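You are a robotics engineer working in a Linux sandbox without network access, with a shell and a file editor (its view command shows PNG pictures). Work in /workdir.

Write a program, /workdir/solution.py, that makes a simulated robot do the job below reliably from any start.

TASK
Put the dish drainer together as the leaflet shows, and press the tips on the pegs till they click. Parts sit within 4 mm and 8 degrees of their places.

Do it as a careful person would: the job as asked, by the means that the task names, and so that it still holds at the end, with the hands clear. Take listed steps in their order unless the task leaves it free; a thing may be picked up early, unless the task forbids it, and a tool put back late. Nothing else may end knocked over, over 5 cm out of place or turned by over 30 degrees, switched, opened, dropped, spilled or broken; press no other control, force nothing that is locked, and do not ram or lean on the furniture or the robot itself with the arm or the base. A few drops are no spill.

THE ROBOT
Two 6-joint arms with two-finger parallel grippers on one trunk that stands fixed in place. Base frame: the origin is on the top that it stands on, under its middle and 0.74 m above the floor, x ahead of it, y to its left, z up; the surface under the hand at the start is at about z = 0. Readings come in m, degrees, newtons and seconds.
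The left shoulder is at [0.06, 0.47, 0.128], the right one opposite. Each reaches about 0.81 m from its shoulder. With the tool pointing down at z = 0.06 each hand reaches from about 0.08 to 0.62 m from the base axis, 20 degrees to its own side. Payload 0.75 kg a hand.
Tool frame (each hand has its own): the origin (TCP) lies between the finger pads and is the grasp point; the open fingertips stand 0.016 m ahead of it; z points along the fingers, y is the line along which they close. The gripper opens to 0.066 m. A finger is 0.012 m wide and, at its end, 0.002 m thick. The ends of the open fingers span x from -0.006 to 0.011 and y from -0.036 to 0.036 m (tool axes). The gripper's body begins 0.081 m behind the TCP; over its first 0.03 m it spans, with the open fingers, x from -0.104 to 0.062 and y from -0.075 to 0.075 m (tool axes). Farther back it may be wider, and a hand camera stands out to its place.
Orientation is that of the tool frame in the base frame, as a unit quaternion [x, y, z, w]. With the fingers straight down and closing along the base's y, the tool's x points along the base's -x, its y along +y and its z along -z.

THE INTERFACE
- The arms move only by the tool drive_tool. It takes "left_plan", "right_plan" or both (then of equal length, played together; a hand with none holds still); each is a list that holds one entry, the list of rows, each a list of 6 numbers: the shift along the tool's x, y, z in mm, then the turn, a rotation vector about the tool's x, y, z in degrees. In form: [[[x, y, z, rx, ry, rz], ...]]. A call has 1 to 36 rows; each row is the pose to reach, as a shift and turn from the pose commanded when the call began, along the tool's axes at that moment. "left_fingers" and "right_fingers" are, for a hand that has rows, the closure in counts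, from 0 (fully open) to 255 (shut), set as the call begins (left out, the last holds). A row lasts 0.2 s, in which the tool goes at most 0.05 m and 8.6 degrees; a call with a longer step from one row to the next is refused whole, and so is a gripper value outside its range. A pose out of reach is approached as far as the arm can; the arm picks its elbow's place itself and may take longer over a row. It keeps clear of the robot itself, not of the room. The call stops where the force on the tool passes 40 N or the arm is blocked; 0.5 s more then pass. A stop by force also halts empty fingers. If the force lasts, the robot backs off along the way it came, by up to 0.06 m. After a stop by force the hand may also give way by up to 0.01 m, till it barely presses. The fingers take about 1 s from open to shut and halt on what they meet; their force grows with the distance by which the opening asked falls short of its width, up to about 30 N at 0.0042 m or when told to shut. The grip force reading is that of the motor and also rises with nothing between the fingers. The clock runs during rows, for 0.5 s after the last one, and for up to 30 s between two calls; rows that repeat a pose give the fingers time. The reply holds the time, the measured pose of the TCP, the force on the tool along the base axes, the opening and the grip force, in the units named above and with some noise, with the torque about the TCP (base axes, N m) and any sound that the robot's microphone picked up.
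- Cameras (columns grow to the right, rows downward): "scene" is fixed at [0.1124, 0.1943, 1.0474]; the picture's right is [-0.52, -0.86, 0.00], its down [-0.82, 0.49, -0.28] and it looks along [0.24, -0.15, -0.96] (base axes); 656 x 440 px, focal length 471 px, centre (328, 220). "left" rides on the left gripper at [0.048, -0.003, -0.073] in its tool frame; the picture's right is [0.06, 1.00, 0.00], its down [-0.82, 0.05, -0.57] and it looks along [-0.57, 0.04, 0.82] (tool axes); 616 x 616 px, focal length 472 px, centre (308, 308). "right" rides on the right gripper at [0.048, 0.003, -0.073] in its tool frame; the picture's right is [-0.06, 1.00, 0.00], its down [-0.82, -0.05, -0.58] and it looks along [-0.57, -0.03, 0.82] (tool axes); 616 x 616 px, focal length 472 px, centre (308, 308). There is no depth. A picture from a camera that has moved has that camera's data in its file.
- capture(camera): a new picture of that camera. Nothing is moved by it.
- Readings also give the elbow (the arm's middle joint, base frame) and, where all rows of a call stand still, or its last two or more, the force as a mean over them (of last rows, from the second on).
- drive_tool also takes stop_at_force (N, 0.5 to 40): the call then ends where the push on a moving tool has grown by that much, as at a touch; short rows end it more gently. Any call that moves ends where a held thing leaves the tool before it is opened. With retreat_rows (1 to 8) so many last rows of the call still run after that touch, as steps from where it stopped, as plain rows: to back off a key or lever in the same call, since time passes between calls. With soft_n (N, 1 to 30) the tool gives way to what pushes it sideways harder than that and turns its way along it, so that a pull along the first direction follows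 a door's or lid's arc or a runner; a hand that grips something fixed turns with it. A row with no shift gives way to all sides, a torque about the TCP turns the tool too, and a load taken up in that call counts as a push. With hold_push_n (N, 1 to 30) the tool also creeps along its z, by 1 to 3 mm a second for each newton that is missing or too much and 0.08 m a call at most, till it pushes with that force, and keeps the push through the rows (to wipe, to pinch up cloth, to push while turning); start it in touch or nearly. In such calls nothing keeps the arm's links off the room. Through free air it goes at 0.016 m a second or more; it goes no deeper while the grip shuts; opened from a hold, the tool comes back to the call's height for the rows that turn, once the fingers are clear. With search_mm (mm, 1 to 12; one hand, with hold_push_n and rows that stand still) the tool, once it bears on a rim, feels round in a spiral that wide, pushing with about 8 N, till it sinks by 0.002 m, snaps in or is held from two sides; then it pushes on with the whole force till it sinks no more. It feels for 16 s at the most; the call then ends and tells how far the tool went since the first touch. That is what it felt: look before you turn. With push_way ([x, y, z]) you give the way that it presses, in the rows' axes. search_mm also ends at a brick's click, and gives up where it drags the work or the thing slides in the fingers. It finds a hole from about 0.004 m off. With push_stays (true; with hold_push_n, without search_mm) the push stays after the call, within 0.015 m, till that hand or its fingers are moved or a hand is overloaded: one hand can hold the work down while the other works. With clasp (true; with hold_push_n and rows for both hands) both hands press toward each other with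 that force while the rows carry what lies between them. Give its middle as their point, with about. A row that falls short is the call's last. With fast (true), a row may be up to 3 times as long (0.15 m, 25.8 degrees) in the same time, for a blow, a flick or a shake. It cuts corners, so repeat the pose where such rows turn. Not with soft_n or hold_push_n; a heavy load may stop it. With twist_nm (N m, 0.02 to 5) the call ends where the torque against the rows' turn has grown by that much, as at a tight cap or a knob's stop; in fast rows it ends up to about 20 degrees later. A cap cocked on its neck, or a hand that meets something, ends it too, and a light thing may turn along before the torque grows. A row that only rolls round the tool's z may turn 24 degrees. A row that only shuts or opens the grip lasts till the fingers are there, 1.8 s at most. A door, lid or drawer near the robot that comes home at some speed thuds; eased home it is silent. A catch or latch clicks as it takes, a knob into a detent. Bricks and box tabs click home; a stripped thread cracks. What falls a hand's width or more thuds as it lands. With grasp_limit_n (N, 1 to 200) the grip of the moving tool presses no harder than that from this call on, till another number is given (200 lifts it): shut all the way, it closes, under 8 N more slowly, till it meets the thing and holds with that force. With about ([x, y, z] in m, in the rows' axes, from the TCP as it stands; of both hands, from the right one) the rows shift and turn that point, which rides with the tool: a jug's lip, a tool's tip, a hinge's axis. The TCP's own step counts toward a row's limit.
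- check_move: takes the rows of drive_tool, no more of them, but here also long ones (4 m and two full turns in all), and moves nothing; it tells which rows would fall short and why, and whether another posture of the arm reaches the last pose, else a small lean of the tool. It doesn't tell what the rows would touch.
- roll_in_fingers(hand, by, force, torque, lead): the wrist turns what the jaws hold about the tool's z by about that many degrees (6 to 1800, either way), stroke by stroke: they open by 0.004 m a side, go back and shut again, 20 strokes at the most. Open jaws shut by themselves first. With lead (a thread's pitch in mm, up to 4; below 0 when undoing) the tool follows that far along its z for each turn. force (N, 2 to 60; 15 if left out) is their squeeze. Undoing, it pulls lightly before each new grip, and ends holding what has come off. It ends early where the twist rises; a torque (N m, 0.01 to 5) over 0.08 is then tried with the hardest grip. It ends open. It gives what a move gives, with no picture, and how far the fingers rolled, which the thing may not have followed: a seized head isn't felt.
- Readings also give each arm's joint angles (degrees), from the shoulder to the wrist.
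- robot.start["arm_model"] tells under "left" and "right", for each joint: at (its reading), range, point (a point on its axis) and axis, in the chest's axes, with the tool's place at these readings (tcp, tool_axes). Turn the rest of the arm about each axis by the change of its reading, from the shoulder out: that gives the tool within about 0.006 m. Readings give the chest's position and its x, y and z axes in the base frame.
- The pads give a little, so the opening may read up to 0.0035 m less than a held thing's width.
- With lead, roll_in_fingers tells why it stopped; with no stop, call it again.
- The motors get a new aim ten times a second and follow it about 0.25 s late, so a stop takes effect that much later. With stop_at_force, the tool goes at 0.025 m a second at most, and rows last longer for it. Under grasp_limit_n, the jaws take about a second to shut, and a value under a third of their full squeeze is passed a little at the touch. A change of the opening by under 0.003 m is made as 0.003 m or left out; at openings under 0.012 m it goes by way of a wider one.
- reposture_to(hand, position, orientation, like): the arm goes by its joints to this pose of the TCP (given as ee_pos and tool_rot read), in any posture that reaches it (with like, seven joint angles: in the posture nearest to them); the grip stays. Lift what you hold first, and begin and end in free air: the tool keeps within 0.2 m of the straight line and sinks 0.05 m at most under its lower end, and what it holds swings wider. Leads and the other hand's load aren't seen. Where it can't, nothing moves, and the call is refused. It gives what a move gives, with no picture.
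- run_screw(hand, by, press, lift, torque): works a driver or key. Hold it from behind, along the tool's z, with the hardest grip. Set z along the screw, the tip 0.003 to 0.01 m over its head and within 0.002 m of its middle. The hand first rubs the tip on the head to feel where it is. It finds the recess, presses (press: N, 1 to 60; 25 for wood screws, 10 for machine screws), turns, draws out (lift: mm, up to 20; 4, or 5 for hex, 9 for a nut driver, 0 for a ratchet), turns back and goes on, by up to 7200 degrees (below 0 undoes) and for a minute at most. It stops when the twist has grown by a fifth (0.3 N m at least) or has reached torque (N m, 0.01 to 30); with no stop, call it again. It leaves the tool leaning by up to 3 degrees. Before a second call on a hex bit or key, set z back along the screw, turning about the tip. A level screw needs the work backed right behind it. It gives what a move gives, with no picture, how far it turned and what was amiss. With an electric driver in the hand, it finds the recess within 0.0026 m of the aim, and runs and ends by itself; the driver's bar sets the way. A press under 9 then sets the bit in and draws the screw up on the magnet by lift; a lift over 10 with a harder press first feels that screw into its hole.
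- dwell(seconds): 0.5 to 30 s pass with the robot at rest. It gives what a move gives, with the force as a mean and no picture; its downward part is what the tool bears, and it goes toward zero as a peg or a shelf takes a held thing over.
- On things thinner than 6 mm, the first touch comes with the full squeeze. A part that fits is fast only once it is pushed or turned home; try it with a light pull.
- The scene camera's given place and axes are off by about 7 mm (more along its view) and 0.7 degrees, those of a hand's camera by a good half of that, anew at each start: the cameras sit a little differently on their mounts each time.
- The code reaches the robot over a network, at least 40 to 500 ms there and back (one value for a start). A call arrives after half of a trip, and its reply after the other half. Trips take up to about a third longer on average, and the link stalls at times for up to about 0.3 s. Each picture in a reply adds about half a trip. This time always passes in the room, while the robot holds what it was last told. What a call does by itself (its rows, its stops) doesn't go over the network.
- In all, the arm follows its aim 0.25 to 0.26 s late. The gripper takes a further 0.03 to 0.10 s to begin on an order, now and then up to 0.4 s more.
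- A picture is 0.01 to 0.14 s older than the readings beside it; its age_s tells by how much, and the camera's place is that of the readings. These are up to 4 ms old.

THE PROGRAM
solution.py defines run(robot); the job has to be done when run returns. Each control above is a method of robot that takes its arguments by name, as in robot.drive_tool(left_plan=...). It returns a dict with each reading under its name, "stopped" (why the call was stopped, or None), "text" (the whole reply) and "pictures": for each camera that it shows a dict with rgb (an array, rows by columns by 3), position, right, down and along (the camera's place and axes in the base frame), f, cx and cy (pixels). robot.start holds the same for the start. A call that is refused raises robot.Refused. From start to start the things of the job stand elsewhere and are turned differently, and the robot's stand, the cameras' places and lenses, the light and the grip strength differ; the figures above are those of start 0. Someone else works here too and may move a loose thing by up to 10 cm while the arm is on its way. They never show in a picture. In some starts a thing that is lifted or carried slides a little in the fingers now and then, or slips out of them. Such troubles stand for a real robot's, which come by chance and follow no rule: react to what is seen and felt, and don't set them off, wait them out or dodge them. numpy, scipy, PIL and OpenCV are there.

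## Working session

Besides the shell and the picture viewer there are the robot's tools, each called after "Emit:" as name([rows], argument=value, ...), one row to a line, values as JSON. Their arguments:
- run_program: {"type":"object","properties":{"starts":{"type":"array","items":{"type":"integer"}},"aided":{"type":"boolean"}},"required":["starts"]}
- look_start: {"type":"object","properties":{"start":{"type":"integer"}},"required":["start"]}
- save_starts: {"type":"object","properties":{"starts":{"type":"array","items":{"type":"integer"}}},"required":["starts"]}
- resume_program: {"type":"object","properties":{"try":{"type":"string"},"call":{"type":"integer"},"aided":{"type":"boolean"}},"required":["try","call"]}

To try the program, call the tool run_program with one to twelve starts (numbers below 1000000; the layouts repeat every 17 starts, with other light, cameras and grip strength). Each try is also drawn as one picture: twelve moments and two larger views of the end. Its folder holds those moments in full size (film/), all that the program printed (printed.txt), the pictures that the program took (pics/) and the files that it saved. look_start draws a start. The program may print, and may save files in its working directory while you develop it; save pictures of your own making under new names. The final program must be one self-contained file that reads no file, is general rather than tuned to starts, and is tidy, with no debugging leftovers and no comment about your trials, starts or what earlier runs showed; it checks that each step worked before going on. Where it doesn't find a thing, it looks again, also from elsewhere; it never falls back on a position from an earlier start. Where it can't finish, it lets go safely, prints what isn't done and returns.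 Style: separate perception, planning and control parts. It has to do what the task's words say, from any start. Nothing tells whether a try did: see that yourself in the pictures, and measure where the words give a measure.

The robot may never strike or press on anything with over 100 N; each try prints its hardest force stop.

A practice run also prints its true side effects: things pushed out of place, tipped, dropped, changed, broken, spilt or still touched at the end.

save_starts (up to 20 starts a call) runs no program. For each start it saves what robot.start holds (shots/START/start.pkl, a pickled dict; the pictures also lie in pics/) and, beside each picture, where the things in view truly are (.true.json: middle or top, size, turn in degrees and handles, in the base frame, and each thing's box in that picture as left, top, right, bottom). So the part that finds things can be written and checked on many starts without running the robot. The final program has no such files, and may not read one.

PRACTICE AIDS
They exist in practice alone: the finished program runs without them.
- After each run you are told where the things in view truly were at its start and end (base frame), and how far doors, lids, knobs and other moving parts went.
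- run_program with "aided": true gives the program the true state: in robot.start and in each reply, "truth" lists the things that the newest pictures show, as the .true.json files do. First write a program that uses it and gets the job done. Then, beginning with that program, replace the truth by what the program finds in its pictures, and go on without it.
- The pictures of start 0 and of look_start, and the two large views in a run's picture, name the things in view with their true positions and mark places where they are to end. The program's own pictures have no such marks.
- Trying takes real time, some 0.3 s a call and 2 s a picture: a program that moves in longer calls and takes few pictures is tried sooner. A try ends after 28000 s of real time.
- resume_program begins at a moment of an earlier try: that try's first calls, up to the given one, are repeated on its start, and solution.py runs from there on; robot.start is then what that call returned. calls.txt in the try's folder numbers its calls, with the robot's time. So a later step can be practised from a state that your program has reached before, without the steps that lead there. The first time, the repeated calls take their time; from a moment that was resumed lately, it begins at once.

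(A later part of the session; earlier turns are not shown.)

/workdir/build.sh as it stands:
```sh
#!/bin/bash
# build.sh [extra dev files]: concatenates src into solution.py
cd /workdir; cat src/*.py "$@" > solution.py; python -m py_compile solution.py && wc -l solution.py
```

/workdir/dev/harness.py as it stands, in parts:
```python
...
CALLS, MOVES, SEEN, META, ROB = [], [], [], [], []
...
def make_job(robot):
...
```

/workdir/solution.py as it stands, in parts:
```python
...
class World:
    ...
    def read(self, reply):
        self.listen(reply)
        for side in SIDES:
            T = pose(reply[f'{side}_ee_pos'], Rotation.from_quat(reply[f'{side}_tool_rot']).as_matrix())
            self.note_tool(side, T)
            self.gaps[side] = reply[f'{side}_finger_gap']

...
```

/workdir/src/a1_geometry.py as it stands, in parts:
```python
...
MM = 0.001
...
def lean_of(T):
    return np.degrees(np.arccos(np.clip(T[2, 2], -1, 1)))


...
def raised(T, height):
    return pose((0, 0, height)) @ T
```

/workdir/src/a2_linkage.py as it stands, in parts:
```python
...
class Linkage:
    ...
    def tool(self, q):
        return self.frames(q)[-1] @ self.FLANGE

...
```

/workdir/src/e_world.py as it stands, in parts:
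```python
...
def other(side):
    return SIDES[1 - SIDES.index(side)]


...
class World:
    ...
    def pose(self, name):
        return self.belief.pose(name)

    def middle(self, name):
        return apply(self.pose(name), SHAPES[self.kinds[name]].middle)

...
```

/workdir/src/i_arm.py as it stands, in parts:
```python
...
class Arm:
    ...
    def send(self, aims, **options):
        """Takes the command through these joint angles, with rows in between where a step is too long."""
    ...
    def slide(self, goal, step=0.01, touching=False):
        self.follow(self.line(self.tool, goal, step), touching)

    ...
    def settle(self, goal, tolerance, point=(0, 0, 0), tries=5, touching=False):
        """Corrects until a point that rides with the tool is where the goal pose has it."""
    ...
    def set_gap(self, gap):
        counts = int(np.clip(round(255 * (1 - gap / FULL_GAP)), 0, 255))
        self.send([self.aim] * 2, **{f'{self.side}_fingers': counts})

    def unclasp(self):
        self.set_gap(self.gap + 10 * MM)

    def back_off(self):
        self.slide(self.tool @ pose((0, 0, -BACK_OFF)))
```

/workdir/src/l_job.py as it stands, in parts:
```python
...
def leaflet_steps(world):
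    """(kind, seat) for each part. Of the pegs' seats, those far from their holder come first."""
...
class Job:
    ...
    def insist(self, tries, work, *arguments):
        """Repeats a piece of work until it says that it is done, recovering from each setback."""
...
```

```bash
cd /workdir; sed -n 40,150p runs/040_start76/calls.txt | awk '{printf "%s:%s:%s  ", $1,$2,substr($4,1,4)} END {print ""}'; ls runs/040_start76/pics | grep png | head -60 | tr '\n' ' '; ls runs/040_start76/pics | head -5; grep -n "# dev" src/*.py
```

```text
40:101.8:capt  41:105.0:driv  42:105.3:capt  43:110.1:driv  44:110.5:capt  45:114.5:driv  46:114.9:capt  47:118.6:driv  48:118.9:capt  49:124.2:driv  50:124.5:capt  51:129.5:driv  52:129.9:capt  53:132.5:driv  54:132.8:capt  55:137.5:driv  56:137.8:capt  57:141.1:driv  58:141.4:capt  59:145.8:driv  60:150.7:driv  61:151.0:capt  62:156.7:driv  63:157.9:driv  64:158.2:capt  65:161.7:driv  66:162.1:capt  67:165.9:driv  68:166.2:capt  69:169.2:driv  70:169.6:capt  71:174.2:driv  72:174.5:capt  73:177.7:driv  74:178.1:capt  75:179.2:capt  76:181.5:driv  77:184.6:driv  78:184.9:capt  79:186.7:driv  80:188.6:driv  81:190.2:driv  82:192.5:driv  83:197.5:driv  84:198.7:driv  85:203.9:driv  86:205.5:driv  87:205.8:capt  88:206.8:capt  89:209.0:driv  90:211.1:driv  91:212.7:driv  92:213.0:capt  93:213.8:capt  94:215.5:driv  95:216.8:driv  96:218.2:driv  97:219.6:driv  98:221.7:driv  99:222.0:capt  100:222.6:capt  101:223.2:capt  102:225.2:driv  103:227.5:driv  104:227.8:capt  105:229.7:driv  106:231.6:driv  107:233.3:driv  108:235.5:driv  109:240.4:driv  110:241.6:driv  111:246.6:driv  112:247.6:driv  113:252.5:driv  114:252.8:capt  115:253.7:capt  116:256.2:driv  117:257.4:driv  118:259.5:driv  119:261.3:driv  120:261.6:capt  121:262.4:capt  122:268.4:driv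  123:270.0:driv  124:270.3:capt  125:272.0:driv  126:273.4:driv  127:274.8:driv  128:276.8:driv  129:277.1:capt  130:277.7:capt  131:278.3:capt  132:280.5:driv  133:284.0:driv  134:284.3:capt  135:286.2:driv  136:288.0:driv  137:289.6:driv  138:291.9:driv  139:296.8:driv  140:298.8:driv  141:303.8:driv  142:305.2:driv  143:310.8:driv  144:312.0:driv  145:312.3:capt  146:313.1:capt  147:315.6:driv  148:316.9:driv  149:319.1:driv  150:320.9:driv  
000_left.png 000_right.png 000_scene.png 006_scene.png 008_scene.png 012_right.png 015_left.png 017_left.png 020_left.png 024_left.png 028_left.png 031_left.png 035_right.png 039_right.png 043_right.png 045_right.png 049_scene.png 050_scene.png 053_left.png 055_left.png 058_left.png 060_left.png 063_right.png 065_right.png 068_right.png 070_right.png 073_right.png 075_right.png 079_scene.png 082_right.png 085_right.png 087_right.png 089_right.png 092_right.png 094_left.png 095_scene.png 098_left.png 109_right.png 110_left.png 114_right.png 115_left.png 122_left.png 123_right.png 124_scene.png 127_left.png 139_right.png 140_left.png 145_right.png 146_left.png 150_right.png 155_left.png 156_right.png 157_scene.png 160_left.png 172_right.png 173_left.png 179_right.png 180_left.png 184_right.png 188_left.png 000_left.json
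000_left.png
000_right.json
000_right.png
000_scene.json
src/e_world.py:298:        note('  way round', name, fits, self.hinted[name])  # dev
src/i_arm.py:95:        MOVES.append((self.side, touching, len(path), start, np.array(path[-1]), self.joints, way, aims[-1] - self.friction(path[-1]) * way - path[-1] + self.world.belief.offsets[self.side], self.world.load(self.side)))  # dev
src/j_scout.py:128:        note('  check', name, scores)  # dev
src/j_scout.py:174:                note('tallness', tallness)  # dev
src/j_scout.py:201:        note('FOUND', [(name, (world.middle(name) * 1000).round(), round(lean_of(world.pose(name)))) for name in names if name in world.last_seen])  # dev
src/j_scout.py:250:        note('final', name, seen, '%.1f mm %.1f deg' % tuple(np.array(world.misfit(name, seat.pose(world))) * [1000, 1]))  # dev
src/j_scout.py:256:        note('final', name, '%.1f mm %.1f deg' % tuple(np.array(world.misfit(name, seat.pose(world))) * [1000, 1]))  # dev
src/j_scout.py:265:        note('audit: unsure', parts)  # dev
src/k_handle.py:82:        show('closed', arm, self.grasp_pose())  # dev
src/k_handle.py:118:        show('at', arm, goal)  # dev
src/k_handle.py:190:        note('  rel sd', np.sqrt(np.diag(self.belief.expect(self.seat.parent, self.name)[1]))[:3] * 1000, scores)  # dev
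src/k_handle.py:208:        show('over', self.arm, self.over_seat(self.seat.depth), self.foot)  # dev
src/k_handle.py:218:            show('tap', self.arm, self.over_seat(rim), self.foot)  # dev
src/k_handle.py:229:        show('wiggle', self.arm, self.over_seat(0), self.foot)  # dev
src/k_handle.py:237:            show('down', self.arm, self.over_seat(0), self.foot)  # dev
src/k_handle.py:250:        show('foot', self.arm, self.over_seat(0), self.foot)  # dev
src/k_handle.py:257:        show('upright', self.arm, self.over_seat(0))  # dev
src/k_handle.py:274:            show('wiped', arm, start)  # dev
src/k_handle.py:296:            show('tap', self.arm, self.over_seat(rim), self.foot)  # dev
src/k_handle.py:301:                show('seen', self.arm, self.over_seat(0), self.foot)  # dev
src/k_handle.py:326:        show('prod %.1f' % (high * 1000), arm, self.over_seat(0), self.foot)  # dev
src/k_handle.py:337:            show('press %d' % force, arm, self.over_seat(0), self.foot)  # dev
src/k_handle.py:347:        show('eased', arm, self.over_seat(0), self.foot)  # dev
src/l_job.py:36:        if 'low hoop' not in self.world.kinds.values():  # dev
src/l_job.py:42:                    checkpoint(self)  # dev
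src/l_job.py:65:                note('SETBACK', ROB[0].n, trouble)  # dev
src/l_job.py:84:            note('=====', plan.name, plan.side, 'to', plan.seat.parent or ('aloft' if plan.seat.aloft else 'table'), 'pitch %.0f cost %.1f' % (180 - lean_of(plan.grasp.tool), plan.cost))  # dev
```

```bash
cd /workdir
cat > dev/probe.py <<'E'
import numpy as np
def run(robot):
    seen = {}
    for cam in ('scene', 'left', 'right'):
        r = robot.capture(camera=cam)
        for t in r['truth']:
            if 'tall' in t['name'] or 'base' in t['name']: seen[str(t.get('middle'))] = t
    for t in seen.values(): print({k: v for k, v in t.items() if k != 'box'})
E
cp dev/probe.py solution.py; python - <<'E'
import json,glob
f=glob.glob('/workdir/shots/*/pics/*scene*.true.json')[0]; print(open(f).read()[:700])
E
```

```text
{"time_s": 0.0, "things": [{"name": "drainer base", "centre": [0.302, -0.012, 0.017], "size": [0.31, 0.2, 0.034], "yaw": -90.0, "tilt": 0, "foot_top_z": [0.0, 0.034], "box": [238, 217, 353, 301]}, {"name": "tall plate hoop", "centre": [0.342, 0.349, 0.072], "size": [0.006, 0.087, 0.109], "yaw": -109.0, "tilt": 0, "foot_top_z": [0.018, 0.127], "box": [204, 171, 230, 199]}, {"name": "tall plate hoop", "centre": [0.316, 0.274, 0.072], "size": [0.006, 0.087, 0.109], "yaw": -109.0, "tilt": 0, "foot_top_z": [0.018, 0.127], "box": [215, 185, 242, 213]}, {"name": "low plate hoop", "centre": [0.355, 0.387, 0.054], "size": [0.006, 0.087, 0.072], "yaw": -109.0, "tilt": 0, "foot_top_z": [0.018, 0.09], "
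```

```bash
cd /workdir; cat > dev/probe.py <<'E'
import numpy as np
def run(robot):
    seen = {}
    for cam in ('scene', 'left', 'right'):
        r = robot.capture(camera=cam)
        for t in r['truth']:
            if 'tall' in t['name'] or 'base' in t['name']: seen[str(t.get('centre'))] = t
    for t in seen.values(): print(t['name'], t['centre'], t['yaw'], t['tilt'], t['size'])
E
cp dev/probe.py solution.py
```

```text
(no output)
```

Emit:
resume_program(try="040_start76", call=95, aided=true)

```text
start 76: the program ran to its end; ended at 218 s after 3 calls; force stops 0; side effects: dr hoop0 is still touched; picture: runs/041_start76/film.png
truly, at the start (base frame, m): drainer base middle [0.336, 0.055, 0.017], turned -96.0 degrees; tall plate hoop middle [0.38, 0.359, 0.072], turned -74.0 degrees; tall plate hoop middle [0.403, 0.282, 0.072], turned -74.0 degrees; low plate hoop middle [0.369, 0.397, 0.054], turned -74.0 degrees; low plate hoop middle [0.391, 0.321, 0.054], turned -74.0 degrees; glass peg middle [0.485, -0.218, 0.077], turned -116.0 degrees; glass peg middle [0.465, -0.258, 0.077], turned -116.0 degrees; glass peg middle [0.446, -0.299, 0.077], turned -116.0 degrees; cutlery cup middle [0.146, -0.07, 0.045], turned 178.0 degrees; cup divider middle [0.424, -0.343, 0.074], turned -116.0 degrees; peg tip middle [0.463, -0.415, 0.011], turned 6.0 degrees; peg holder middle [0.452, -0.285, 0.021], turned -116.0 degrees; drainer leaflet middle [0.61, 0.101, 0.133], turned -87.0 degrees; hoop holder middle [0.386, 0.34, 0.021], turned -74.0 degrees
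truly, at the end (base frame, m): drainer base middle [0.336, 0.055, 0.017], turned -96.0 degrees; tall plate hoop middle [0.351, 0.18, 0.07], turned -97.0 degrees; tall plate hoop middle [0.403, 0.282, 0.072], turned -74.0 degrees; low plate hoop middle [0.368, 0.397, 0.054], turned -74.0 degrees; low plate hoop middle [0.391, 0.321, 0.054], turned -74.0 degrees; glass peg middle [0.485, -0.218, 0.077], turned -116.0 degrees; glass peg middle [0.465, -0.258, 0.077], turned -116.0 degrees; glass peg middle [0.446, -0.299, 0.077], turned -116.0 degrees; cutlery cup middle [0.146, -0.07, 0.045], turned 178.0 degrees; cup divider middle [0.424, -0.343, 0.074], turned -116.0 degrees; peg tip middle [0.463, -0.415, 0.011], turned 6.0 degrees; hoop holder middle [0.385, 0.34, 0.021], turned -74.0 degrees; drainer leaflet middle [0.61, 0.101, 0.133], turned -87.0 degrees; peg holder middle [0.452, -0.285, 0.021], turned -116.0 degrees
drainer base [0.336, 0.055, 0.017] -96.0 0 [0.31, 0.2, 0.034]
tall plate hoop [0.351, 0.18, 0.07] -97.0 0 [0.006, 0.087, 0.109]
tall plate hoop [0.403, 0.282, 0.072] -74.0 0 [0.006, 0.087, 0.109]
```

Emit:
resume_program(try="040_start76", call=98, aided=true)

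```text
start 76: the program ran to its end; ended at 223 s after 3 calls; force stops 0; side effects: none; picture: runs/042_start76/film.png
truly, at the start (base frame, m): drainer base middle [0.336, 0.055, 0.017], turned -96.0 degrees; tall plate hoop middle [0.38, 0.359, 0.072], turned -74.0 degrees; tall plate hoop middle [0.403, 0.282, 0.072], turned -74.0 degrees; low plate hoop middle [0.369, 0.397, 0.054], turned -74.0 degrees; low plate hoop middle [0.391, 0.321, 0.054], turned -74.0 degrees; glass peg middle [0.485, -0.218, 0.077], turned -116.0 degrees; glass peg middle [0.465, -0.258, 0.077], turned -116.0 degrees; glass peg middle [0.446, -0.299, 0.077], turned -116.0 degrees; cutlery cup middle [0.146, -0.07, 0.045], turned 178.0 degrees; cup divider middle [0.424, -0.343, 0.074], turned -116.0 degrees; peg tip middle [0.463, -0.415, 0.011], turned 6.0 degrees; peg holder middle [0.452, -0.285, 0.021], turned -116.0 degrees; drainer leaflet middle [0.61, 0.101, 0.133], turned -87.0 degrees; hoop holder middle [0.386, 0.34, 0.021], turned -74.0 degrees
truly, at the end (base frame, m): drainer base middle [0.336, 0.055, 0.017], turned -96.0 degrees; tall plate hoop middle [0.351, 0.183, 0.068], turned -96.0 degrees; tall plate hoop middle [0.403, 0.282, 0.072], turned -74.0 degrees; low plate hoop middle [0.368, 0.397, 0.054], turned -74.0 degrees; low plate hoop middle [0.391, 0.321, 0.054], turned -74.0 degrees; glass peg middle [0.485, -0.218, 0.077], turned -116.0 degrees; glass peg middle [0.465, -0.258, 0.077], turned -116.0 degrees; glass peg middle [0.446, -0.299, 0.077], turned -116.0 degrees; cutlery cup middle [0.146, -0.07, 0.045], turned 178.0 degrees; cup divider middle [0.424, -0.343, 0.074], turned -116.0 degrees; peg tip middle [0.463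, -0.415, 0.011], turned 6.0 degrees; hoop holder middle [0.385, 0.34, 0.021], turned -74.0 degrees; drainer leaflet middle [0.61, 0.101, 0.133], turned -87.0 degrees; peg holder middle [0.452, -0.285, 0.021], turned -116.0 degrees
drainer base [0.336, 0.055, 0.017] -96.0 0 [0.31, 0.2, 0.034]
tall plate hoop [0.351, 0.183, 0.068] -96.0 4 [0.006, 0.087, 0.109]
tall plate hoop [0.403, 0.282, 0.072] -74.0 0 [0.006, 0.087, 0.109]
```

Emit:
resume_program(try="040_start76", call=96, aided=true)

```text
start 76: the program ran to its end; ended at 220 s after 3 calls; force stops 0; side effects: none; picture: runs/043_start76/film.png
truly, at the start (base frame, m): drainer base middle [0.336, 0.055, 0.017], turned -96.0 degrees; tall plate hoop middle [0.38, 0.359, 0.072], turned -74.0 degrees; tall plate hoop middle [0.403, 0.282, 0.072], turned -74.0 degrees; low plate hoop middle [0.369, 0.397, 0.054], turned -74.0 degrees; low plate hoop middle [0.391, 0.321, 0.054], turned -74.0 degrees; glass peg middle [0.485, -0.218, 0.077], turned -116.0 degrees; glass peg middle [0.465, -0.258, 0.077], turned -116.0 degrees; glass peg middle [0.446, -0.299, 0.077], turned -116.0 degrees; cutlery cup middle [0.146, -0.07, 0.045], turned 178.0 degrees; cup divider middle [0.424, -0.343, 0.074], turned -116.0 degrees; peg tip middle [0.463, -0.415, 0.011], turned 6.0 degrees; peg holder middle [0.452, -0.285, 0.021], turned -116.0 degrees; drainer leaflet middle [0.61, 0.101, 0.133], turned -87.0 degrees; hoop holder middle [0.386, 0.34, 0.021], turned -74.0 degrees
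truly, at the end (base frame, m): drainer base middle [0.336, 0.055, 0.017], turned -96.0 degrees; tall plate hoop middle [0.35, 0.178, 0.068], turned -97.0 degrees; tall plate hoop middle [0.403, 0.282, 0.072], turned -74.0 degrees; low plate hoop middle [0.368, 0.397, 0.054], turned -74.0 degrees; low plate hoop middle [0.391, 0.321, 0.054], turned -74.0 degrees; glass peg middle [0.485, -0.218, 0.077], turned -116.0 degrees; glass peg middle [0.465, -0.258, 0.077], turned -116.0 degrees; glass peg middle [0.446, -0.299, 0.077], turned -116.0 degrees; cutlery cup middle [0.146, -0.07, 0.045], turned 178.0 degrees; cup divider middle [0.424, -0.343, 0.074], turned -116.0 degrees; peg tip middle [0.463, -0.415, 0.011], turned 6.0 degrees; hoop holder middle [0.385, 0.34, 0.021], turned -74.0 degrees; drainer leaflet middle [0.61, 0.101, 0.133], turned -87.0 degrees; peg holder middle [0.452, -0.285, 0.021], turned -116.0 degrees
drainer base [0.336, 0.055, 0.017] -96.0 0 [0.31, 0.2, 0.034]
tall plate hoop [0.35, 0.178, 0.068] -97.0 2 [0.006, 0.087, 0.109]
tall plate hoop [0.403, 0.282, 0.072] -74.0 0 [0.006, 0.087, 0.109]
```

Emit:
resume_program(try="040_start76", call=97, aided=true)

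```text
start 76: the program ran to its end; ended at 221 s after 3 calls; force stops 0; side effects: none; picture: runs/044_start76/film.png
truly, at the start (base frame, m): drainer base middle [0.336, 0.055, 0.017], turned -96.0 degrees; tall plate hoop middle [0.38, 0.359, 0.072], turned -74.0 degrees; tall plate hoop middle [0.403, 0.282, 0.072], turned -74.0 degrees; low plate hoop middle [0.369, 0.397, 0.054], turned -74.0 degrees; low plate hoop middle [0.391, 0.321, 0.054], turned -74.0 degrees; glass peg middle [0.485, -0.218, 0.077], turned -116.0 degrees; glass peg middle [0.465, -0.258, 0.077], turned -116.0 degrees; glass peg middle [0.446, -0.299, 0.077], turned -116.0 degrees; cutlery cup middle [0.146, -0.07, 0.045], turned 178.0 degrees; cup divider middle [0.424, -0.343, 0.074], turned -116.0 degrees; peg tip middle [0.463, -0.415, 0.011], turned 6.0 degrees; peg holder middle [0.452, -0.285, 0.021], turned -116.0 degrees; drainer leaflet middle [0.61, 0.101, 0.133], turned -87.0 degrees; hoop holder middle [0.386, 0.34, 0.021], turned -74.0 degrees
truly, at the end (base frame, m): drainer base middle [0.336, 0.055, 0.017], turned -96.0 degrees; tall plate hoop middle [0.351, 0.182, 0.068], turned -96.0 degrees; tall plate hoop middle [0.403, 0.282, 0.072], turned -74.0 degrees; low plate hoop middle [0.368, 0.397, 0.054], turned -74.0 degrees; low plate hoop middle [0.391, 0.321, 0.054], turned -74.0 degrees; glass peg middle [0.485, -0.218, 0.077], turned -116.0 degrees; glass peg middle [0.465, -0.258, 0.077], turned -116.0 degrees; glass peg middle [0.446, -0.299, 0.077], turned -116.0 degrees; cutlery cup middle [0.146, -0.07, 0.045], turned 178.0 degrees; cup divider middle [0.424, -0.343, 0.074], turned -116.0 degrees; peg tip middle [0.463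, -0.415, 0.011], turned 6.0 degrees; hoop holder middle [0.385, 0.34, 0.021], turned -74.0 degrees; drainer leaflet middle [0.61, 0.101, 0.133], turned -87.0 degrees; peg holder middle [0.452, -0.285, 0.021], turned -116.0 degrees
drainer base [0.336, 0.055, 0.017] -96.0 0 [0.31, 0.2, 0.034]
tall plate hoop [0.351, 0.182, 0.068] -96.0 3 [0.006, 0.087, 0.109]
tall plate hoop [0.403, 0.282, 0.072] -74.0 0 [0.006, 0.087, 0.109]
```

```bash
cd /workdir; cat > dev/probe.py <<'E'
import numpy as np
def run(robot):
    def tell(tag):
        r = robot.capture(camera='right')
        print(tag, [(t['centre'], t['yaw'], t['tilt'], t['box']) for t in r['truth'] if 'tall' in t['name'] and t['centre'][1] < 0.25])
    s = robot.start
    print(s['left_ee_pos'], s['left_tool_rot'], s['left_finger_gap'], s['left_force'])
    tell('held')
    r = robot.drive_tool(left_plan=[[[0] * 6] * 2], left_fingers=int(255 * (1 - (s['left_finger_gap'] + 0.010) / 0.066)))
    print(r['left_ee_pos'], r['left_tool_rot'], r['left_finger_gap'], r['left_force'])
    for k in range(8): tell('open %d' % k)
E
cp dev/probe.py solution.py
```

```text
(no output)
```

Emit:
resume_program(try="040_start76", call=95, aided=true)

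```text
start 76: the program crashed; ended at 217 s after 1 calls; force stops 0; side effects: dr hoop0 is still touched; picture: runs/045_start76/film.png
truly, at the start (base frame, m): drainer base middle [0.336, 0.055, 0.017], turned -96.0 degrees; tall plate hoop middle [0.38, 0.359, 0.072], turned -74.0 degrees; tall plate hoop middle [0.403, 0.282, 0.072], turned -74.0 degrees; low plate hoop middle [0.369, 0.397, 0.054], turned -74.0 degrees; low plate hoop middle [0.391, 0.321, 0.054], turned -74.0 degrees; glass peg middle [0.485, -0.218, 0.077], turned -116.0 degrees; glass peg middle [0.465, -0.258, 0.077], turned -116.0 degrees; glass peg middle [0.446, -0.299, 0.077], turned -116.0 degrees; cutlery cup middle [0.146, -0.07, 0.045], turned 178.0 degrees; cup divider middle [0.424, -0.343, 0.074], turned -116.0 degrees; peg tip middle [0.463, -0.415, 0.011], turned 6.0 degrees; peg holder middle [0.452, -0.285, 0.021], turned -116.0 degrees; drainer leaflet middle [0.61, 0.101, 0.133], turned -87.0 degrees; hoop holder middle [0.386, 0.34, 0.021], turned -74.0 degrees
truly, at the end (base frame, m): drainer base middle [0.336, 0.055, 0.017], turned -96.0 degrees; tall plate hoop middle [0.351, 0.18, 0.07], turned -97.0 degrees; tall plate hoop middle [0.403, 0.282, 0.072], turned -74.0 degrees; low plate hoop middle [0.368, 0.397, 0.054], turned -74.0 degrees; low plate hoop middle [0.391, 0.321, 0.054], turned -74.0 degrees; glass peg middle [0.485, -0.218, 0.077], turned -116.0 degrees; glass peg middle [0.465, -0.258, 0.077], turned -116.0 degrees; glass peg middle [0.446, -0.299, 0.077], turned -116.0 degrees; cutlery cup middle [0.146, -0.07, 0.045], turned 178.0 degrees; cup divider middle [0.424, -0.343, 0.074], turned -116.0 degrees; peg tip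 middle [0.463, -0.415, 0.011], turned 6.0 degrees; hoop holder middle [0.385, 0.34, 0.021], turned -74.0 degrees; drainer leaflet middle [0.61, 0.101, 0.133], turned -87.0 degrees; peg holder middle [0.452, -0.285, 0.021], turned -116.0 degrees
[0.3573, 0.1798, 0.1226] [0.058, 0.998, 0.019, 0.007] 0.0029 [-4.7, 5.5, -1.5]
Traceback (most recent call last):
  File "solution.py", line 8, in run
    tell('held')
    ~~~~^^^^^^^^
  File "solution.py", line 5, in tell
    print(tag, [(t['centre'], t['yaw'], t['tilt'], t['box']) for t in r['truth'] if 'tall' in t['name'] and t['centre'][1] < 0.25])
                                                   ~^^^^^^^
KeyError: 'box'
```

```bash
cd /workdir; sed -i "s/, t\['box'\])/)/" dev/probe.py; cp dev/probe.py solution.py; grep -n "def stand_upright" -B12 -A32 src/k_handle.py | head -80
```

```text
242-        if self.seat.parent and self.height > 0.005:
243-            raise Failed(f'the {self.name} sticks on its way into its seat')
244-
245-    def check_foot(self):
246-        """A part that has swung in the fingers may have gone down beside its seat."""
247-        self.measure(camera_moves=False)
248-        miss = self.arm.miss(self.over_seat(0), self.foot)
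249-        doubt = np.sqrt(np.diag(self.belief.expect(self.seat.parent, self.name)[1])[:2].max())
250-        show('foot', self.arm, self.over_seat(0), self.foot)  # dev
251-        if np.linalg.norm(miss[:2]) > 0.006 + 1.5 * doubt:
252-            raise Failed(f'the {self.name} has gone down beside its seat')
253-
254:    def stand_upright(self):
255-        """A tall hoop has play in its sockets, and topples as far as that goes unless it is let go upright."""
256-        self.arm.settle(self.over_seat(0.001), 0.001, tries=3, touching=True)
257-        show('upright', self.arm, self.over_seat(0))  # dev
258-
259-    def release(self):
260-        self.check_grip()
261-        self.world.set_down(self.name, self.seat.parent, self.seat.local @ self.turned)
262-        self.arm.unclasp()
263-        if self.seat.parent:
264-            self.wipe_off()
265-        self.arm.back_off()
266-
267-    def wipe_off(self):
268-        """A part may cling to an open finger and be lifted out again, a tip with its peg. A stroke onward frees it."""
269-        arm, world, start = self.arm, self.world, self.arm.tool
270-        if not self.snaps:
271-            return arm.slide(start @ pose((0, 0, 0.005)), 0.003, touching=True)
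272-        for depth in (0.008, 0.012, 0.016):
273-            arm.slide(raised(start, -depth), 0.005, touching=True)
274-            show('wiped', arm, start)  # dev
275-            arm.slide(raised(start, 0.006), 0.005, touching=True)
276-            if not self.has_clicked or world.see_chain(self.crew.look(self.side), self.name, GOOD_SCORE - 0.1) != 0:
277-                return
278-
279-    # Pressing a tip home: in the grip, and if that isn't enough, from above
280-
281-    def press_home(self):
282-        for _ in range(3):
283-            if not self.has_clicked:
284-                self.look_at_tip()
285-                self.press_from_above()
286-        if not self.has_clicked:
```

Emit:
resume_program(try="040_start76", call=95, aided=true)

```text
start 76: the program ran to its end; ended at 223 s after 10 calls; force stops 0; side effects: dr hoop0 is still touched; picture: runs/046_start76/film.png
truly, at the start (base frame, m): drainer base middle [0.336, 0.055, 0.017], turned -96.0 degrees; tall plate hoop middle [0.38, 0.359, 0.072], turned -74.0 degrees; tall plate hoop middle [0.403, 0.282, 0.072], turned -74.0 degrees; low plate hoop middle [0.369, 0.397, 0.054], turned -74.0 degrees; low plate hoop middle [0.391, 0.321, 0.054], turned -74.0 degrees; glass peg middle [0.485, -0.218, 0.077], turned -116.0 degrees; glass peg middle [0.465, -0.258, 0.077], turned -116.0 degrees; glass peg middle [0.446, -0.299, 0.077], turned -116.0 degrees; cutlery cup middle [0.146, -0.07, 0.045], turned 178.0 degrees; cup divider middle [0.424, -0.343, 0.074], turned -116.0 degrees; peg tip middle [0.463, -0.415, 0.011], turned 6.0 degrees; peg holder middle [0.452, -0.285, 0.021], turned -116.0 degrees; drainer leaflet middle [0.61, 0.101, 0.133], turned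 -87.0 degrees; hoop holder middle [0.386, 0.34, 0.021], turned -74.0 degrees
truly, at the end (base frame, m): drainer base middle [0.336, 0.055, 0.017], turned -96.0 degrees; tall plate hoop middle [0.35, 0.178, 0.068], turned -97.0 degrees; tall plate hoop middle [0.403, 0.282, 0.072], turned -74.0 degrees; low plate hoop middle [0.368, 0.397, 0.054], turned -74.0 degrees; low plate hoop middle [0.391, 0.321, 0.054], turned -74.0 degrees; glass peg middle [0.485, -0.218, 0.077], turned -116.0 degrees; glass peg middle [0.465, -0.258, 0.077], turned -116.0 degrees; glass peg middle [0.446, -0.299, 0.077], turned -116.0 degrees; cutlery cup middle [0.146, -0.07, 0.045], turned 178.0 degrees; cup divider middle [0.424, -0.343, 0.074], turned -116.0 degrees; peg tip middle [0.463, -0.415, 0.011], turned 6.0 degrees; hoop holder middle [0.385, 0.34, 0.021], turned -74.0 degrees; drainer leaflet middle [0.61, 0.101, 0.133], turned -87.0 degrees; peg holder middle [0.452, -0.285, 0.021], turned -116.0 degrees
[0.3573, 0.1798, 0.1226] [0.058, 0.998, 0.019, 0.007] 0.0029 [-4.7, 5.5, -1.5]
held [([0.351, 0.18, 0.07], -97.0, 0)]
[0.3573, 0.1797, 0.1228] [0.057, 0.998, 0.02, 0.005] 0.013 [-6.1, 6.9, -1.7]
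open 0 [([0.35, 0.178, 0.068], -97.0, 2)]
open 1 [([0.35, 0.178, 0.068], -97.0, 2)]
open 2 [([0.35, 0.178, 0.068], -97.0, 2)]
open 3 [([0.35, 0.178, 0.068], -97.0, 2)]
open 4 [([0.35, 0.178, 0.068], -97.0, 2)]
open 5 [([0.35, 0.178, 0.068], -97.0, 2)]
open 6 [([0.35, 0.178, 0.068], -97.0, 2)]
open 7 [([0.35, 0.178, 0.068], -97.0, 2)]
```

```bash
cd /workdir; cat > dev/topple.py <<'E'


def run(robot):
    job = make_job(robot); world, crew = job.world, job.crew
    job.insist(3, job.scout.survey)
    kind, seat = leaflet_steps(world)[0]
    job.insist(10, job.advance, kind, seat)
    e = job.errand; arm = e.arm; name = e.name; watcher = other(e.side)
    tool0 = seat.pose(world) @ e.turned @ e.grasp.tool
    print('grasp lean', 180 - lean_of(e.grasp.tool), (e.grasp.tool[:3, 1]).round(2))
    def tilt():
        r = ROB[0].capture(camera=watcher)
        c = world.middle(name)
        ts = [t for t in r['truth'] if 'tall' in t['name'] and np.linalg.norm(np.array(t['centre'][:2]) - c[:2]) < 0.03]
        return str(ts[0]['tilt']) + ('^' if ts[0]['centre'][2] > 0.0705 else '') if ts else '?'
    print('first', tilt())
    res = {}
    for k in range(28):
        v = 'ABCD'[k % 4]
        arm.set_gap(e.grasp.wide)
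        arm.slide(tool0 @ pose((0, 0, -0.028)), 0.012); arm.slide(tool0, 0.008); arm.settle(tool0, 0.0015, tries=2)
        arm.set_gap(0)
        arm.slide(raised(tool0, 0.006), 0.004, touching=True)
        arm.slide(raised(tool0, -0.003), 0.005, touching=True)
        if v != 'C': arm.settle(raised(tool0, 0.001), 0.001, tries=3, touching=True)
        else: arm.settle(raised(tool0, -0.001), 0.001, tries=3, touching=True)
        if v == 'D': arm.set_gap(arm.gap + 0.018)
        else: arm.unclasp()
        t1 = tilt()
        arm.slide(arm.tool @ pose((0, 0, 0.005)), 0.003, touching=True)
        if v == 'B': arm.set_gap(0.0085)
        arm.back_off()
        res.setdefault(v, []).append(t1 + '>' + tilt())
    for v in res: print(v, ' '.join(res[v]))
E
./build.sh dev/harness.py dev/topple.py
```

```text
2824 solution.py
```

Emit:
run_program(starts=[76,82,78], aided=true)

```text
start 76: the program ran to its end; ended at 768 s after 477 calls; force stops 0; side effects: none; picture: runs/047_start76/film.png
truly, at the start (base frame, m): drainer base middle [0.336, 0.055, 0.017], turned -96.0 degrees; tall plate hoop middle [0.38, 0.359, 0.072], turned -74.0 degrees; tall plate hoop middle [0.403, 0.282, 0.072], turned -74.0 degrees; low plate hoop middle [0.369, 0.397, 0.054], turned -74.0 degrees; low plate hoop middle [0.391, 0.321, 0.054], turned -74.0 degrees; glass peg middle [0.485, -0.218, 0.077], turned -116.0 degrees; glass peg middle [0.465, -0.258, 0.077], turned -116.0 degrees; glass peg middle [0.446, -0.299, 0.077], turned -116.0 degrees; cutlery cup middle [0.146, -0.07, 0.045], turned 178.0 degrees; cup divider middle [0.424, -0.343, 0.074], turned -116.0 degrees; peg tip middle [0.463, -0.415, 0.011], turned 6.0 degrees; peg holder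 middle [0.452, -0.285, 0.021], turned -116.0 degrees; drainer leaflet middle [0.61, 0.101, 0.133], turned -87.0 degrees; hoop holder middle [0.386, 0.34, 0.021], turned -74.0 degrees
truly, at the end (base frame, m): drainer base middle [0.336, 0.055, 0.017], turned -96.0 degrees; tall plate hoop middle [0.35, 0.179, 0.068], turned -96.0 degrees; tall plate hoop middle [0.403, 0.282, 0.072], turned -74.0 degrees; low plate hoop middle [0.369, 0.397, 0.054], turned -74.0 degrees; low plate hoop middle [0.391, 0.321, 0.054], turned -74.0 degrees; glass peg middle [0.485, -0.218, 0.077], turned -116.0 degrees; glass peg middle [0.465, -0.258, 0.077], turned -116.0 degrees; glass peg middle [0.446, -0.299, 0.077], turned -116.0 degrees; cutlery cup middle [0.146, -0.07, 0.045], turned 178.0 degrees; cup divider middle [0.424, -0.343, 0.074], turned -116.0 degrees; peg tip middle [0.463, -0.415, 0.011], turned 6.0 degrees; hoop holder middle [0.386, 0.34, 0.021], turned -74.0 degrees; drainer leaflet middle [0.61, 0.101, 0.133], turned -87.0 degrees
grasp lean 0.0 [-1.  0.  0.]
first 0
A 2>4 2>3 0>0 3>3 0>0 0>0 0>0
B 1>0 2>0 0>0 1>0 0>0 0>0 0>0
C 2>0 2>0 2>0 2>0 0>0 2>0 0>0
D 2>2 0>0 4>4 2>2 0>0 0>0 0>0

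start 82: the program ran to its end; ended at 599 s after 436 calls; force stops 0; side effects: none; picture: runs/047_start82/film.png
truly, at the start (base frame, m): drainer base middle [0.312, 0.019, 0.017], turned 15.0 degrees; tall plate hoop middle [0.224, 0.33, 0.072], turned -67.0 degrees; tall plate hoop middle [0.255, 0.256, 0.072], turned -67.0 degrees; low plate hoop middle [0.209, 0.367, 0.054], turned -67.0 degrees; low plate hoop middle [0.24, 0.293, 0.054], turned -67.0 degrees; glass peg middle [0.376, -0.215, 0.077], turned -96.0 degrees; glass peg middle [0.371, -0.26, 0.077], turned -96.0 degrees; glass peg middle [0.367, -0.305, 0.077], turned -96.0 degrees; cutlery cup middle [0.131, -0.241, 0.045], turned -118.0 degrees; cup divider middle [0.362, -0.353, 0.074], turned -96.0 degrees; peg tip middle [0.283, -0.207, 0.011], turned -34.0 degrees; peg tip middle [0.1, -0.339, 0.011], turned 100.0 degrees; peg tip middle [0.588, -0.286, 0.011], turned -14.0 degrees; peg holder middle [0.368, -0.29, 0.021], turned -96.0 degrees; hoop holder middle [0.232, 0.311, 0.021], turned -67.0 degrees; drainer leaflet middle [0.625, -0.025, 0.133], turned -90.0 degrees
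truly, at the end (base frame, m): drainer base middle [0.312, 0.019, 0.017], turned 15.0 degrees; tall plate hoop middle [0.224, 0.33, 0.072], turned -67.0 degrees; tall plate hoop middle [0.192, -0.013, 0.068], turned -165.0 degrees; low plate hoop middle [0.209, 0.367, 0.054], turned -67.0 degrees; low plate hoop middle [0.24, 0.293, 0.054], turned -67.0 degrees; glass peg middle [0.376, -0.215, 0.077], turned -96.0 degrees; glass peg middle [0.371, -0.26, 0.077], turned -96.0 degrees; glass peg middle [0.367, -0.305, 0.077], turned -96.0 degrees; cutlery cup middle [0.131, -0.241, 0.045], turned -118.0 degrees; cup divider middle [0.362, -0.353, 0.074], turned -96.0 degrees; peg tip middle [0.283, -0.207, 0.011], turned -34.0 degrees; peg tip middle [0.1, -0.339, 0.011], turned 100.0 degrees; peg tip middle [0.588, -0.286, 0.011], turned -14.0 degrees; peg holder middle [0.368, -0.29, 0.021], turned -96.0 degrees; hoop holder middle [0.232, 0.311, 0.021], turned -67.0 degrees; drainer leaflet middle [0.625, -0.025, 0.133], turned -90.0 degrees
grasp lean 0.0 [-1.  0.  0.]
first 0
A 2>3 2>2 1>0 2>4 1>0 2>2 2>2
B 2>2 2>0 2>4 2>2 0>0 2>0 0>0
C 2>2 0>0 0>0 0>0 0>0 0>0 2>0
D 2>2 2>2 0>0 3>3 0>0 3>3 0>0

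start 78: the program ran to its end; ended at 623 s after 476 calls; force stops 0; side effects: none; picture: runs/047_start78/film.png
truly, at the start (base frame, m): drainer base middle [0.228, -0.036, 0.017], turned 87.0 degrees; tall plate hoop middle [0.34, 0.335, 0.072], turned -114.0 degrees; tall plate hoop middle [0.308, 0.262, 0.072], turned -114.0 degrees; low plate hoop middle [0.356, 0.372, 0.054], turned -114.0 degrees; low plate hoop middle [0.324, 0.298, 0.054], turned -114.0 degrees; glass peg middle [0.417, -0.187, 0.077], turned -75.0 degrees; glass peg middle [0.429, -0.231, 0.077], turned -75.0 degrees; glass peg middle [0.441, -0.274, 0.077], turned -75.0 degrees; cutlery cup middle [0.211, -0.294, 0.045], turned 29.0 degrees; cup divider middle [0.454, -0.321, 0.074], turned -75.0 degrees; peg tip middle [0.324, -0.246, 0.011], turned -88.0 degrees; peg tip middle [0.423, 0.114, 0.011], turned -12.0 degrees; peg tip middle [0.54, -0.291, 0.011], turned -87.0 degrees; peg holder middle [0.437, -0.26, 0.021], turned -75.0 degrees; drainer leaflet middle [0.599, 0.072, 0.133], turned -88.0 degrees; hoop holder middle [0.332, 0.317, 0.021], turned -114.0 degrees
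truly, at the end (base frame, m): drainer base middle [0.228, -0.036, 0.017], turned 87.0 degrees; tall plate hoop middle [0.204, -0.196, 0.022], turned 87.0 degrees; tall plate hoop middle [0.308, 0.262, 0.072], turned -114.0 degrees; low plate hoop middle [0.356, 0.372, 0.054], turned -114.0 degrees; low plate hoop middle [0.324, 0.298, 0.054], turned -114.0 degrees; glass peg middle [0.417, -0.187, 0.077], turned -75.0 degrees; glass peg middle [0.429, -0.231, 0.077], turned -75.0 degrees; glass peg middle [0.441, -0.274, 0.077], turned -75.0 degrees; cutlery cup middle [0.211, -0.294, 0.045], turned 29.0 degrees; cup divider middle [0.454, -0.321, 0.074], turned -75.0 degrees; peg tip middle [0.324, -0.246, 0.011], turned -88.0 degrees; peg tip middle [0.423, 0.114, 0.011], turned -12.0 degrees; peg tip middle [0.54, -0.291, 0.011], turned -87.0 degrees; peg holder middle [0.437, -0.26, 0.021], turned -75.0 degrees; drainer leaflet middle [0.599, 0.072, 0.133], turned -88.0 degrees
grasp lean 37.5 [-0.79  0.   -0.61]
first 4
A 2>2 0>0 2>0 2>0 2>0 2>? ?>?
B 2>4 4>2 0>3 0>0 0>0 ?>? ?>?
C 0>0 1>3 3>3 0>0 0>0 ?>? ?>?
D 3>4 2>2 0>0 2>2 3>3 ?>? ?>?
```

```bash
cd /workdir; cat dev/mont.py | head -30; ls runs/047_start78/pics/*.png | wc -l; ls runs/047_start78/pics/*.png | tail -60 | xargs -n1 basename | tr '\n' ' '
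```

```text
import sys,glob
from PIL import Image, ImageDraw
def mont(files,out,cols=3,size=None,crop=None):
    ims=[Image.open(f).convert('RGB') for f in files]
    if crop: ims=[i.crop(crop) for i in ims]
    if size: ims=[i.resize((size,int(size*i.height/i.width)),Image.LANCZOS) for i in ims]
    w=max(i.width for i in ims); h=max(i.height for i in ims)
    W=Image.new('RGB',(w*min(cols,len(ims)),h*((len(ims)+cols-1)//cols)))
    for k,i in enumerate(ims):
        ImageDraw.Draw(i).text((3,3),files[k].split('/')[-1],fill=(255,0,0))
        W.paste(i,((k%cols)*w,(k//cols)*h))
    W.save(out)
if __name__=='__main__':
    import argparse
    a=argparse.ArgumentParser(); a.add_argument('f',nargs='+'); a.add_argument('-c',type=int,default=3); a.add_argument('-s',type=int); a.add_argument('-o',default='v/a.png'); a.add_argument('-k',type=int,nargs=4)
    a=a.parse_args(); mont(a.f,a.o,a.c,a.s,a.k)
98
121_left.png 129_left.png 130_right.png 131_right.png 143_right.png 146_right.png 156_right.png 160_right.png 172_right.png 175_right.png 187_right.png 190_right.png 200_right.png 203_right.png 214_right.png 218_right.png 228_right.png 231_right.png 243_right.png 246_right.png 256_right.png 259_right.png 270_right.png 274_right.png 283_right.png 287_right.png 296_right.png 299_right.png 310_right.png 313_right.png 324_right.png 329_right.png 340_right.png 343_right.png 355_right.png 358_right.png 368_right.png 372_right.png 381_right.png 385_right.png 394_right.png 397_right.png 407_right.png 410_right.png 420_right.png 423_right.png 434_right.png 438_right.png 449_right.png 452_right.png 463_right.png 467_right.png 478_right.png 481_right.png 492_right.png 497_right.png 505_right.png 508_right.png 519_right.png 522_right.png 
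```

```bash
cd /workdir; P=runs/047_start78/pics; python dev/mont.py $P/{143,146,200,203,420,423}_right.png -c 3 -s 460 -k 130 60 490 420
```

```text
(no output)
```

View /workdir/v/a.png

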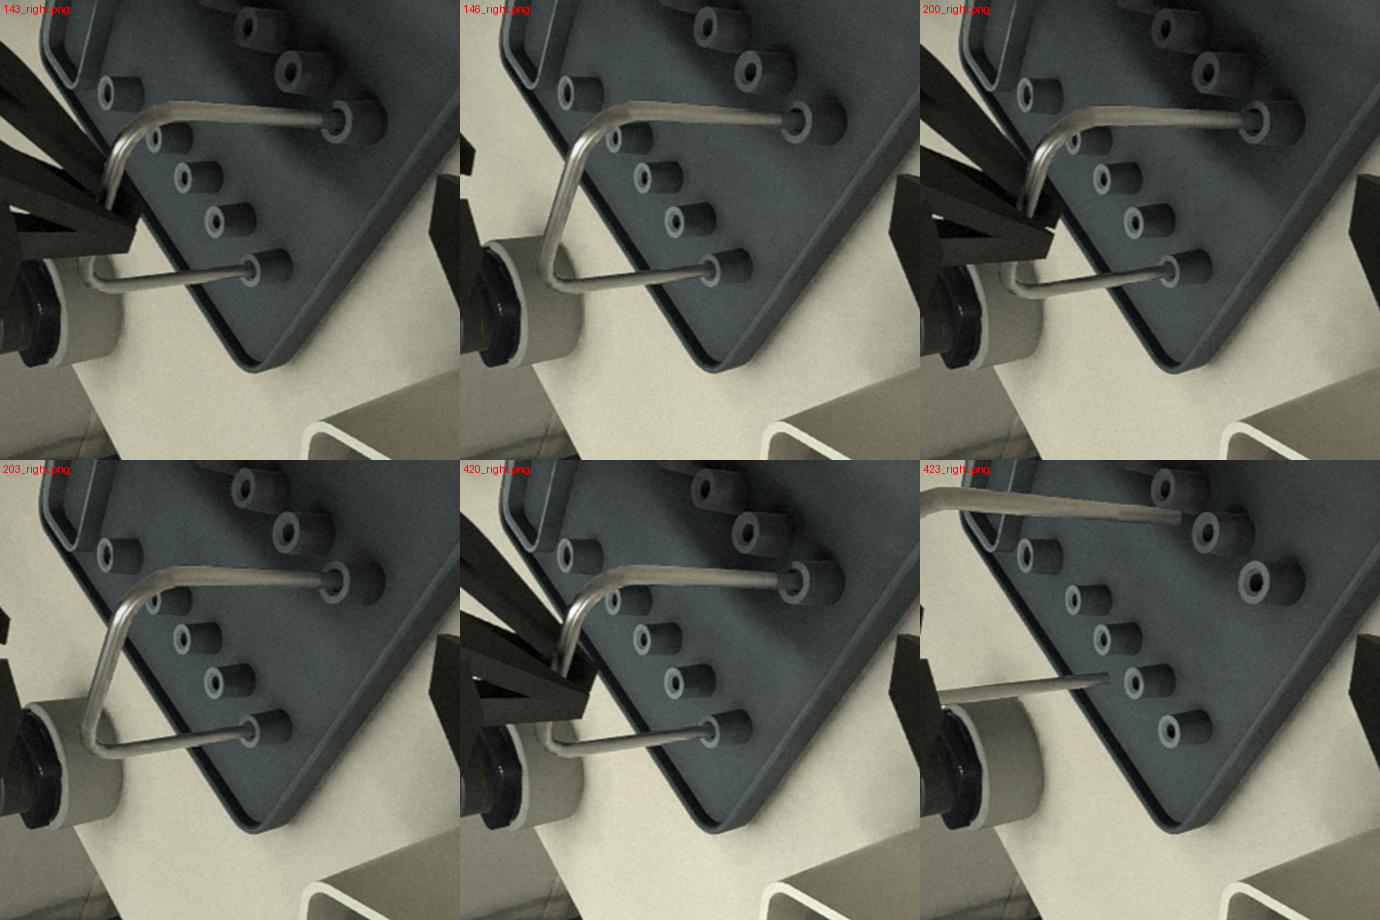

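```bash
cd /workdir; cat > dev/topple.py <<'E'


def run(robot):
    job = make_job(robot); world, crew = job.world, job.crew
    job.insist(3, job.scout.survey)
    kind, seat = leaflet_steps(world)[0]
    job.insist(10, job.advance, kind, seat)
    e = job.errand; arm = e.arm; name = e.name; watcher = other(e.side)
    tool00 = seat.pose(world) @ e.turned @ e.grasp.tool
    print('grasp lean', 180 - lean_of(e.grasp.tool), (e.grasp.tool[:3, 1]).round(2))
    def tilt():
        r = ROB[0].capture(camera=watcher)
        c = world.middle(name)
        ts = [t for t in r['truth'] if 'tall' in t['name'] and np.linalg.norm(np.array(t['centre'][:2]) - c[:2]) < 0.01]
        return str(ts[0]['tilt']) + ('^' if ts[0]['centre'][2] > 0.0705 else '') if ts else '?'
    print('first', tilt())
    res, gaps = {}, {}
    V = [(2, 200), (2, 12), (2, 6), (6, 200), (10, 200), (10, 12)]
    for k in range(8 * len(V)):
        v = depth, limit = V[k % len(V)]
        tool0 = tool00 @ pose((0, 0, -(depth - 2) * MM))
        arm.set_gap(e.grasp.wide)
        arm.slide(tool0 @ pose((0, 0, -0.028)), 0.012); arm.slide(tool0, 0.008); arm.settle(tool0, 0.0015, tries=2)
        arm.send([arm.aim] * 2, **{arm.side + '_fingers': 255, 'grasp_limit_n': limit})
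        gaps.setdefault(v, []).append(arm.gap * 1000)
        arm.slide(raised(tool0, 0.006), 0.004, touching=True)
        arm.slide(raised(tool0, -0.003), 0.005, touching=True)
        arm.settle(raised(tool0, 0.001), 0.001, tries=3, touching=True)
        arm.set_gap(0.013)
        t1 = tilt()
        arm.slide(arm.tool @ pose((0, 0, 0.005)), 0.003, touching=True)
        arm.back_off()
        res.setdefault(v, []).append(t1 + '>' + tilt())
        if res[v][-1].endswith('?'): break
    for v in res: print(v, ' '.join(res[v]), np.round(gaps[v], 1)[:3])
E
./build.sh dev/harness.py dev/topple.py
```

```text
2825 solution.py
```

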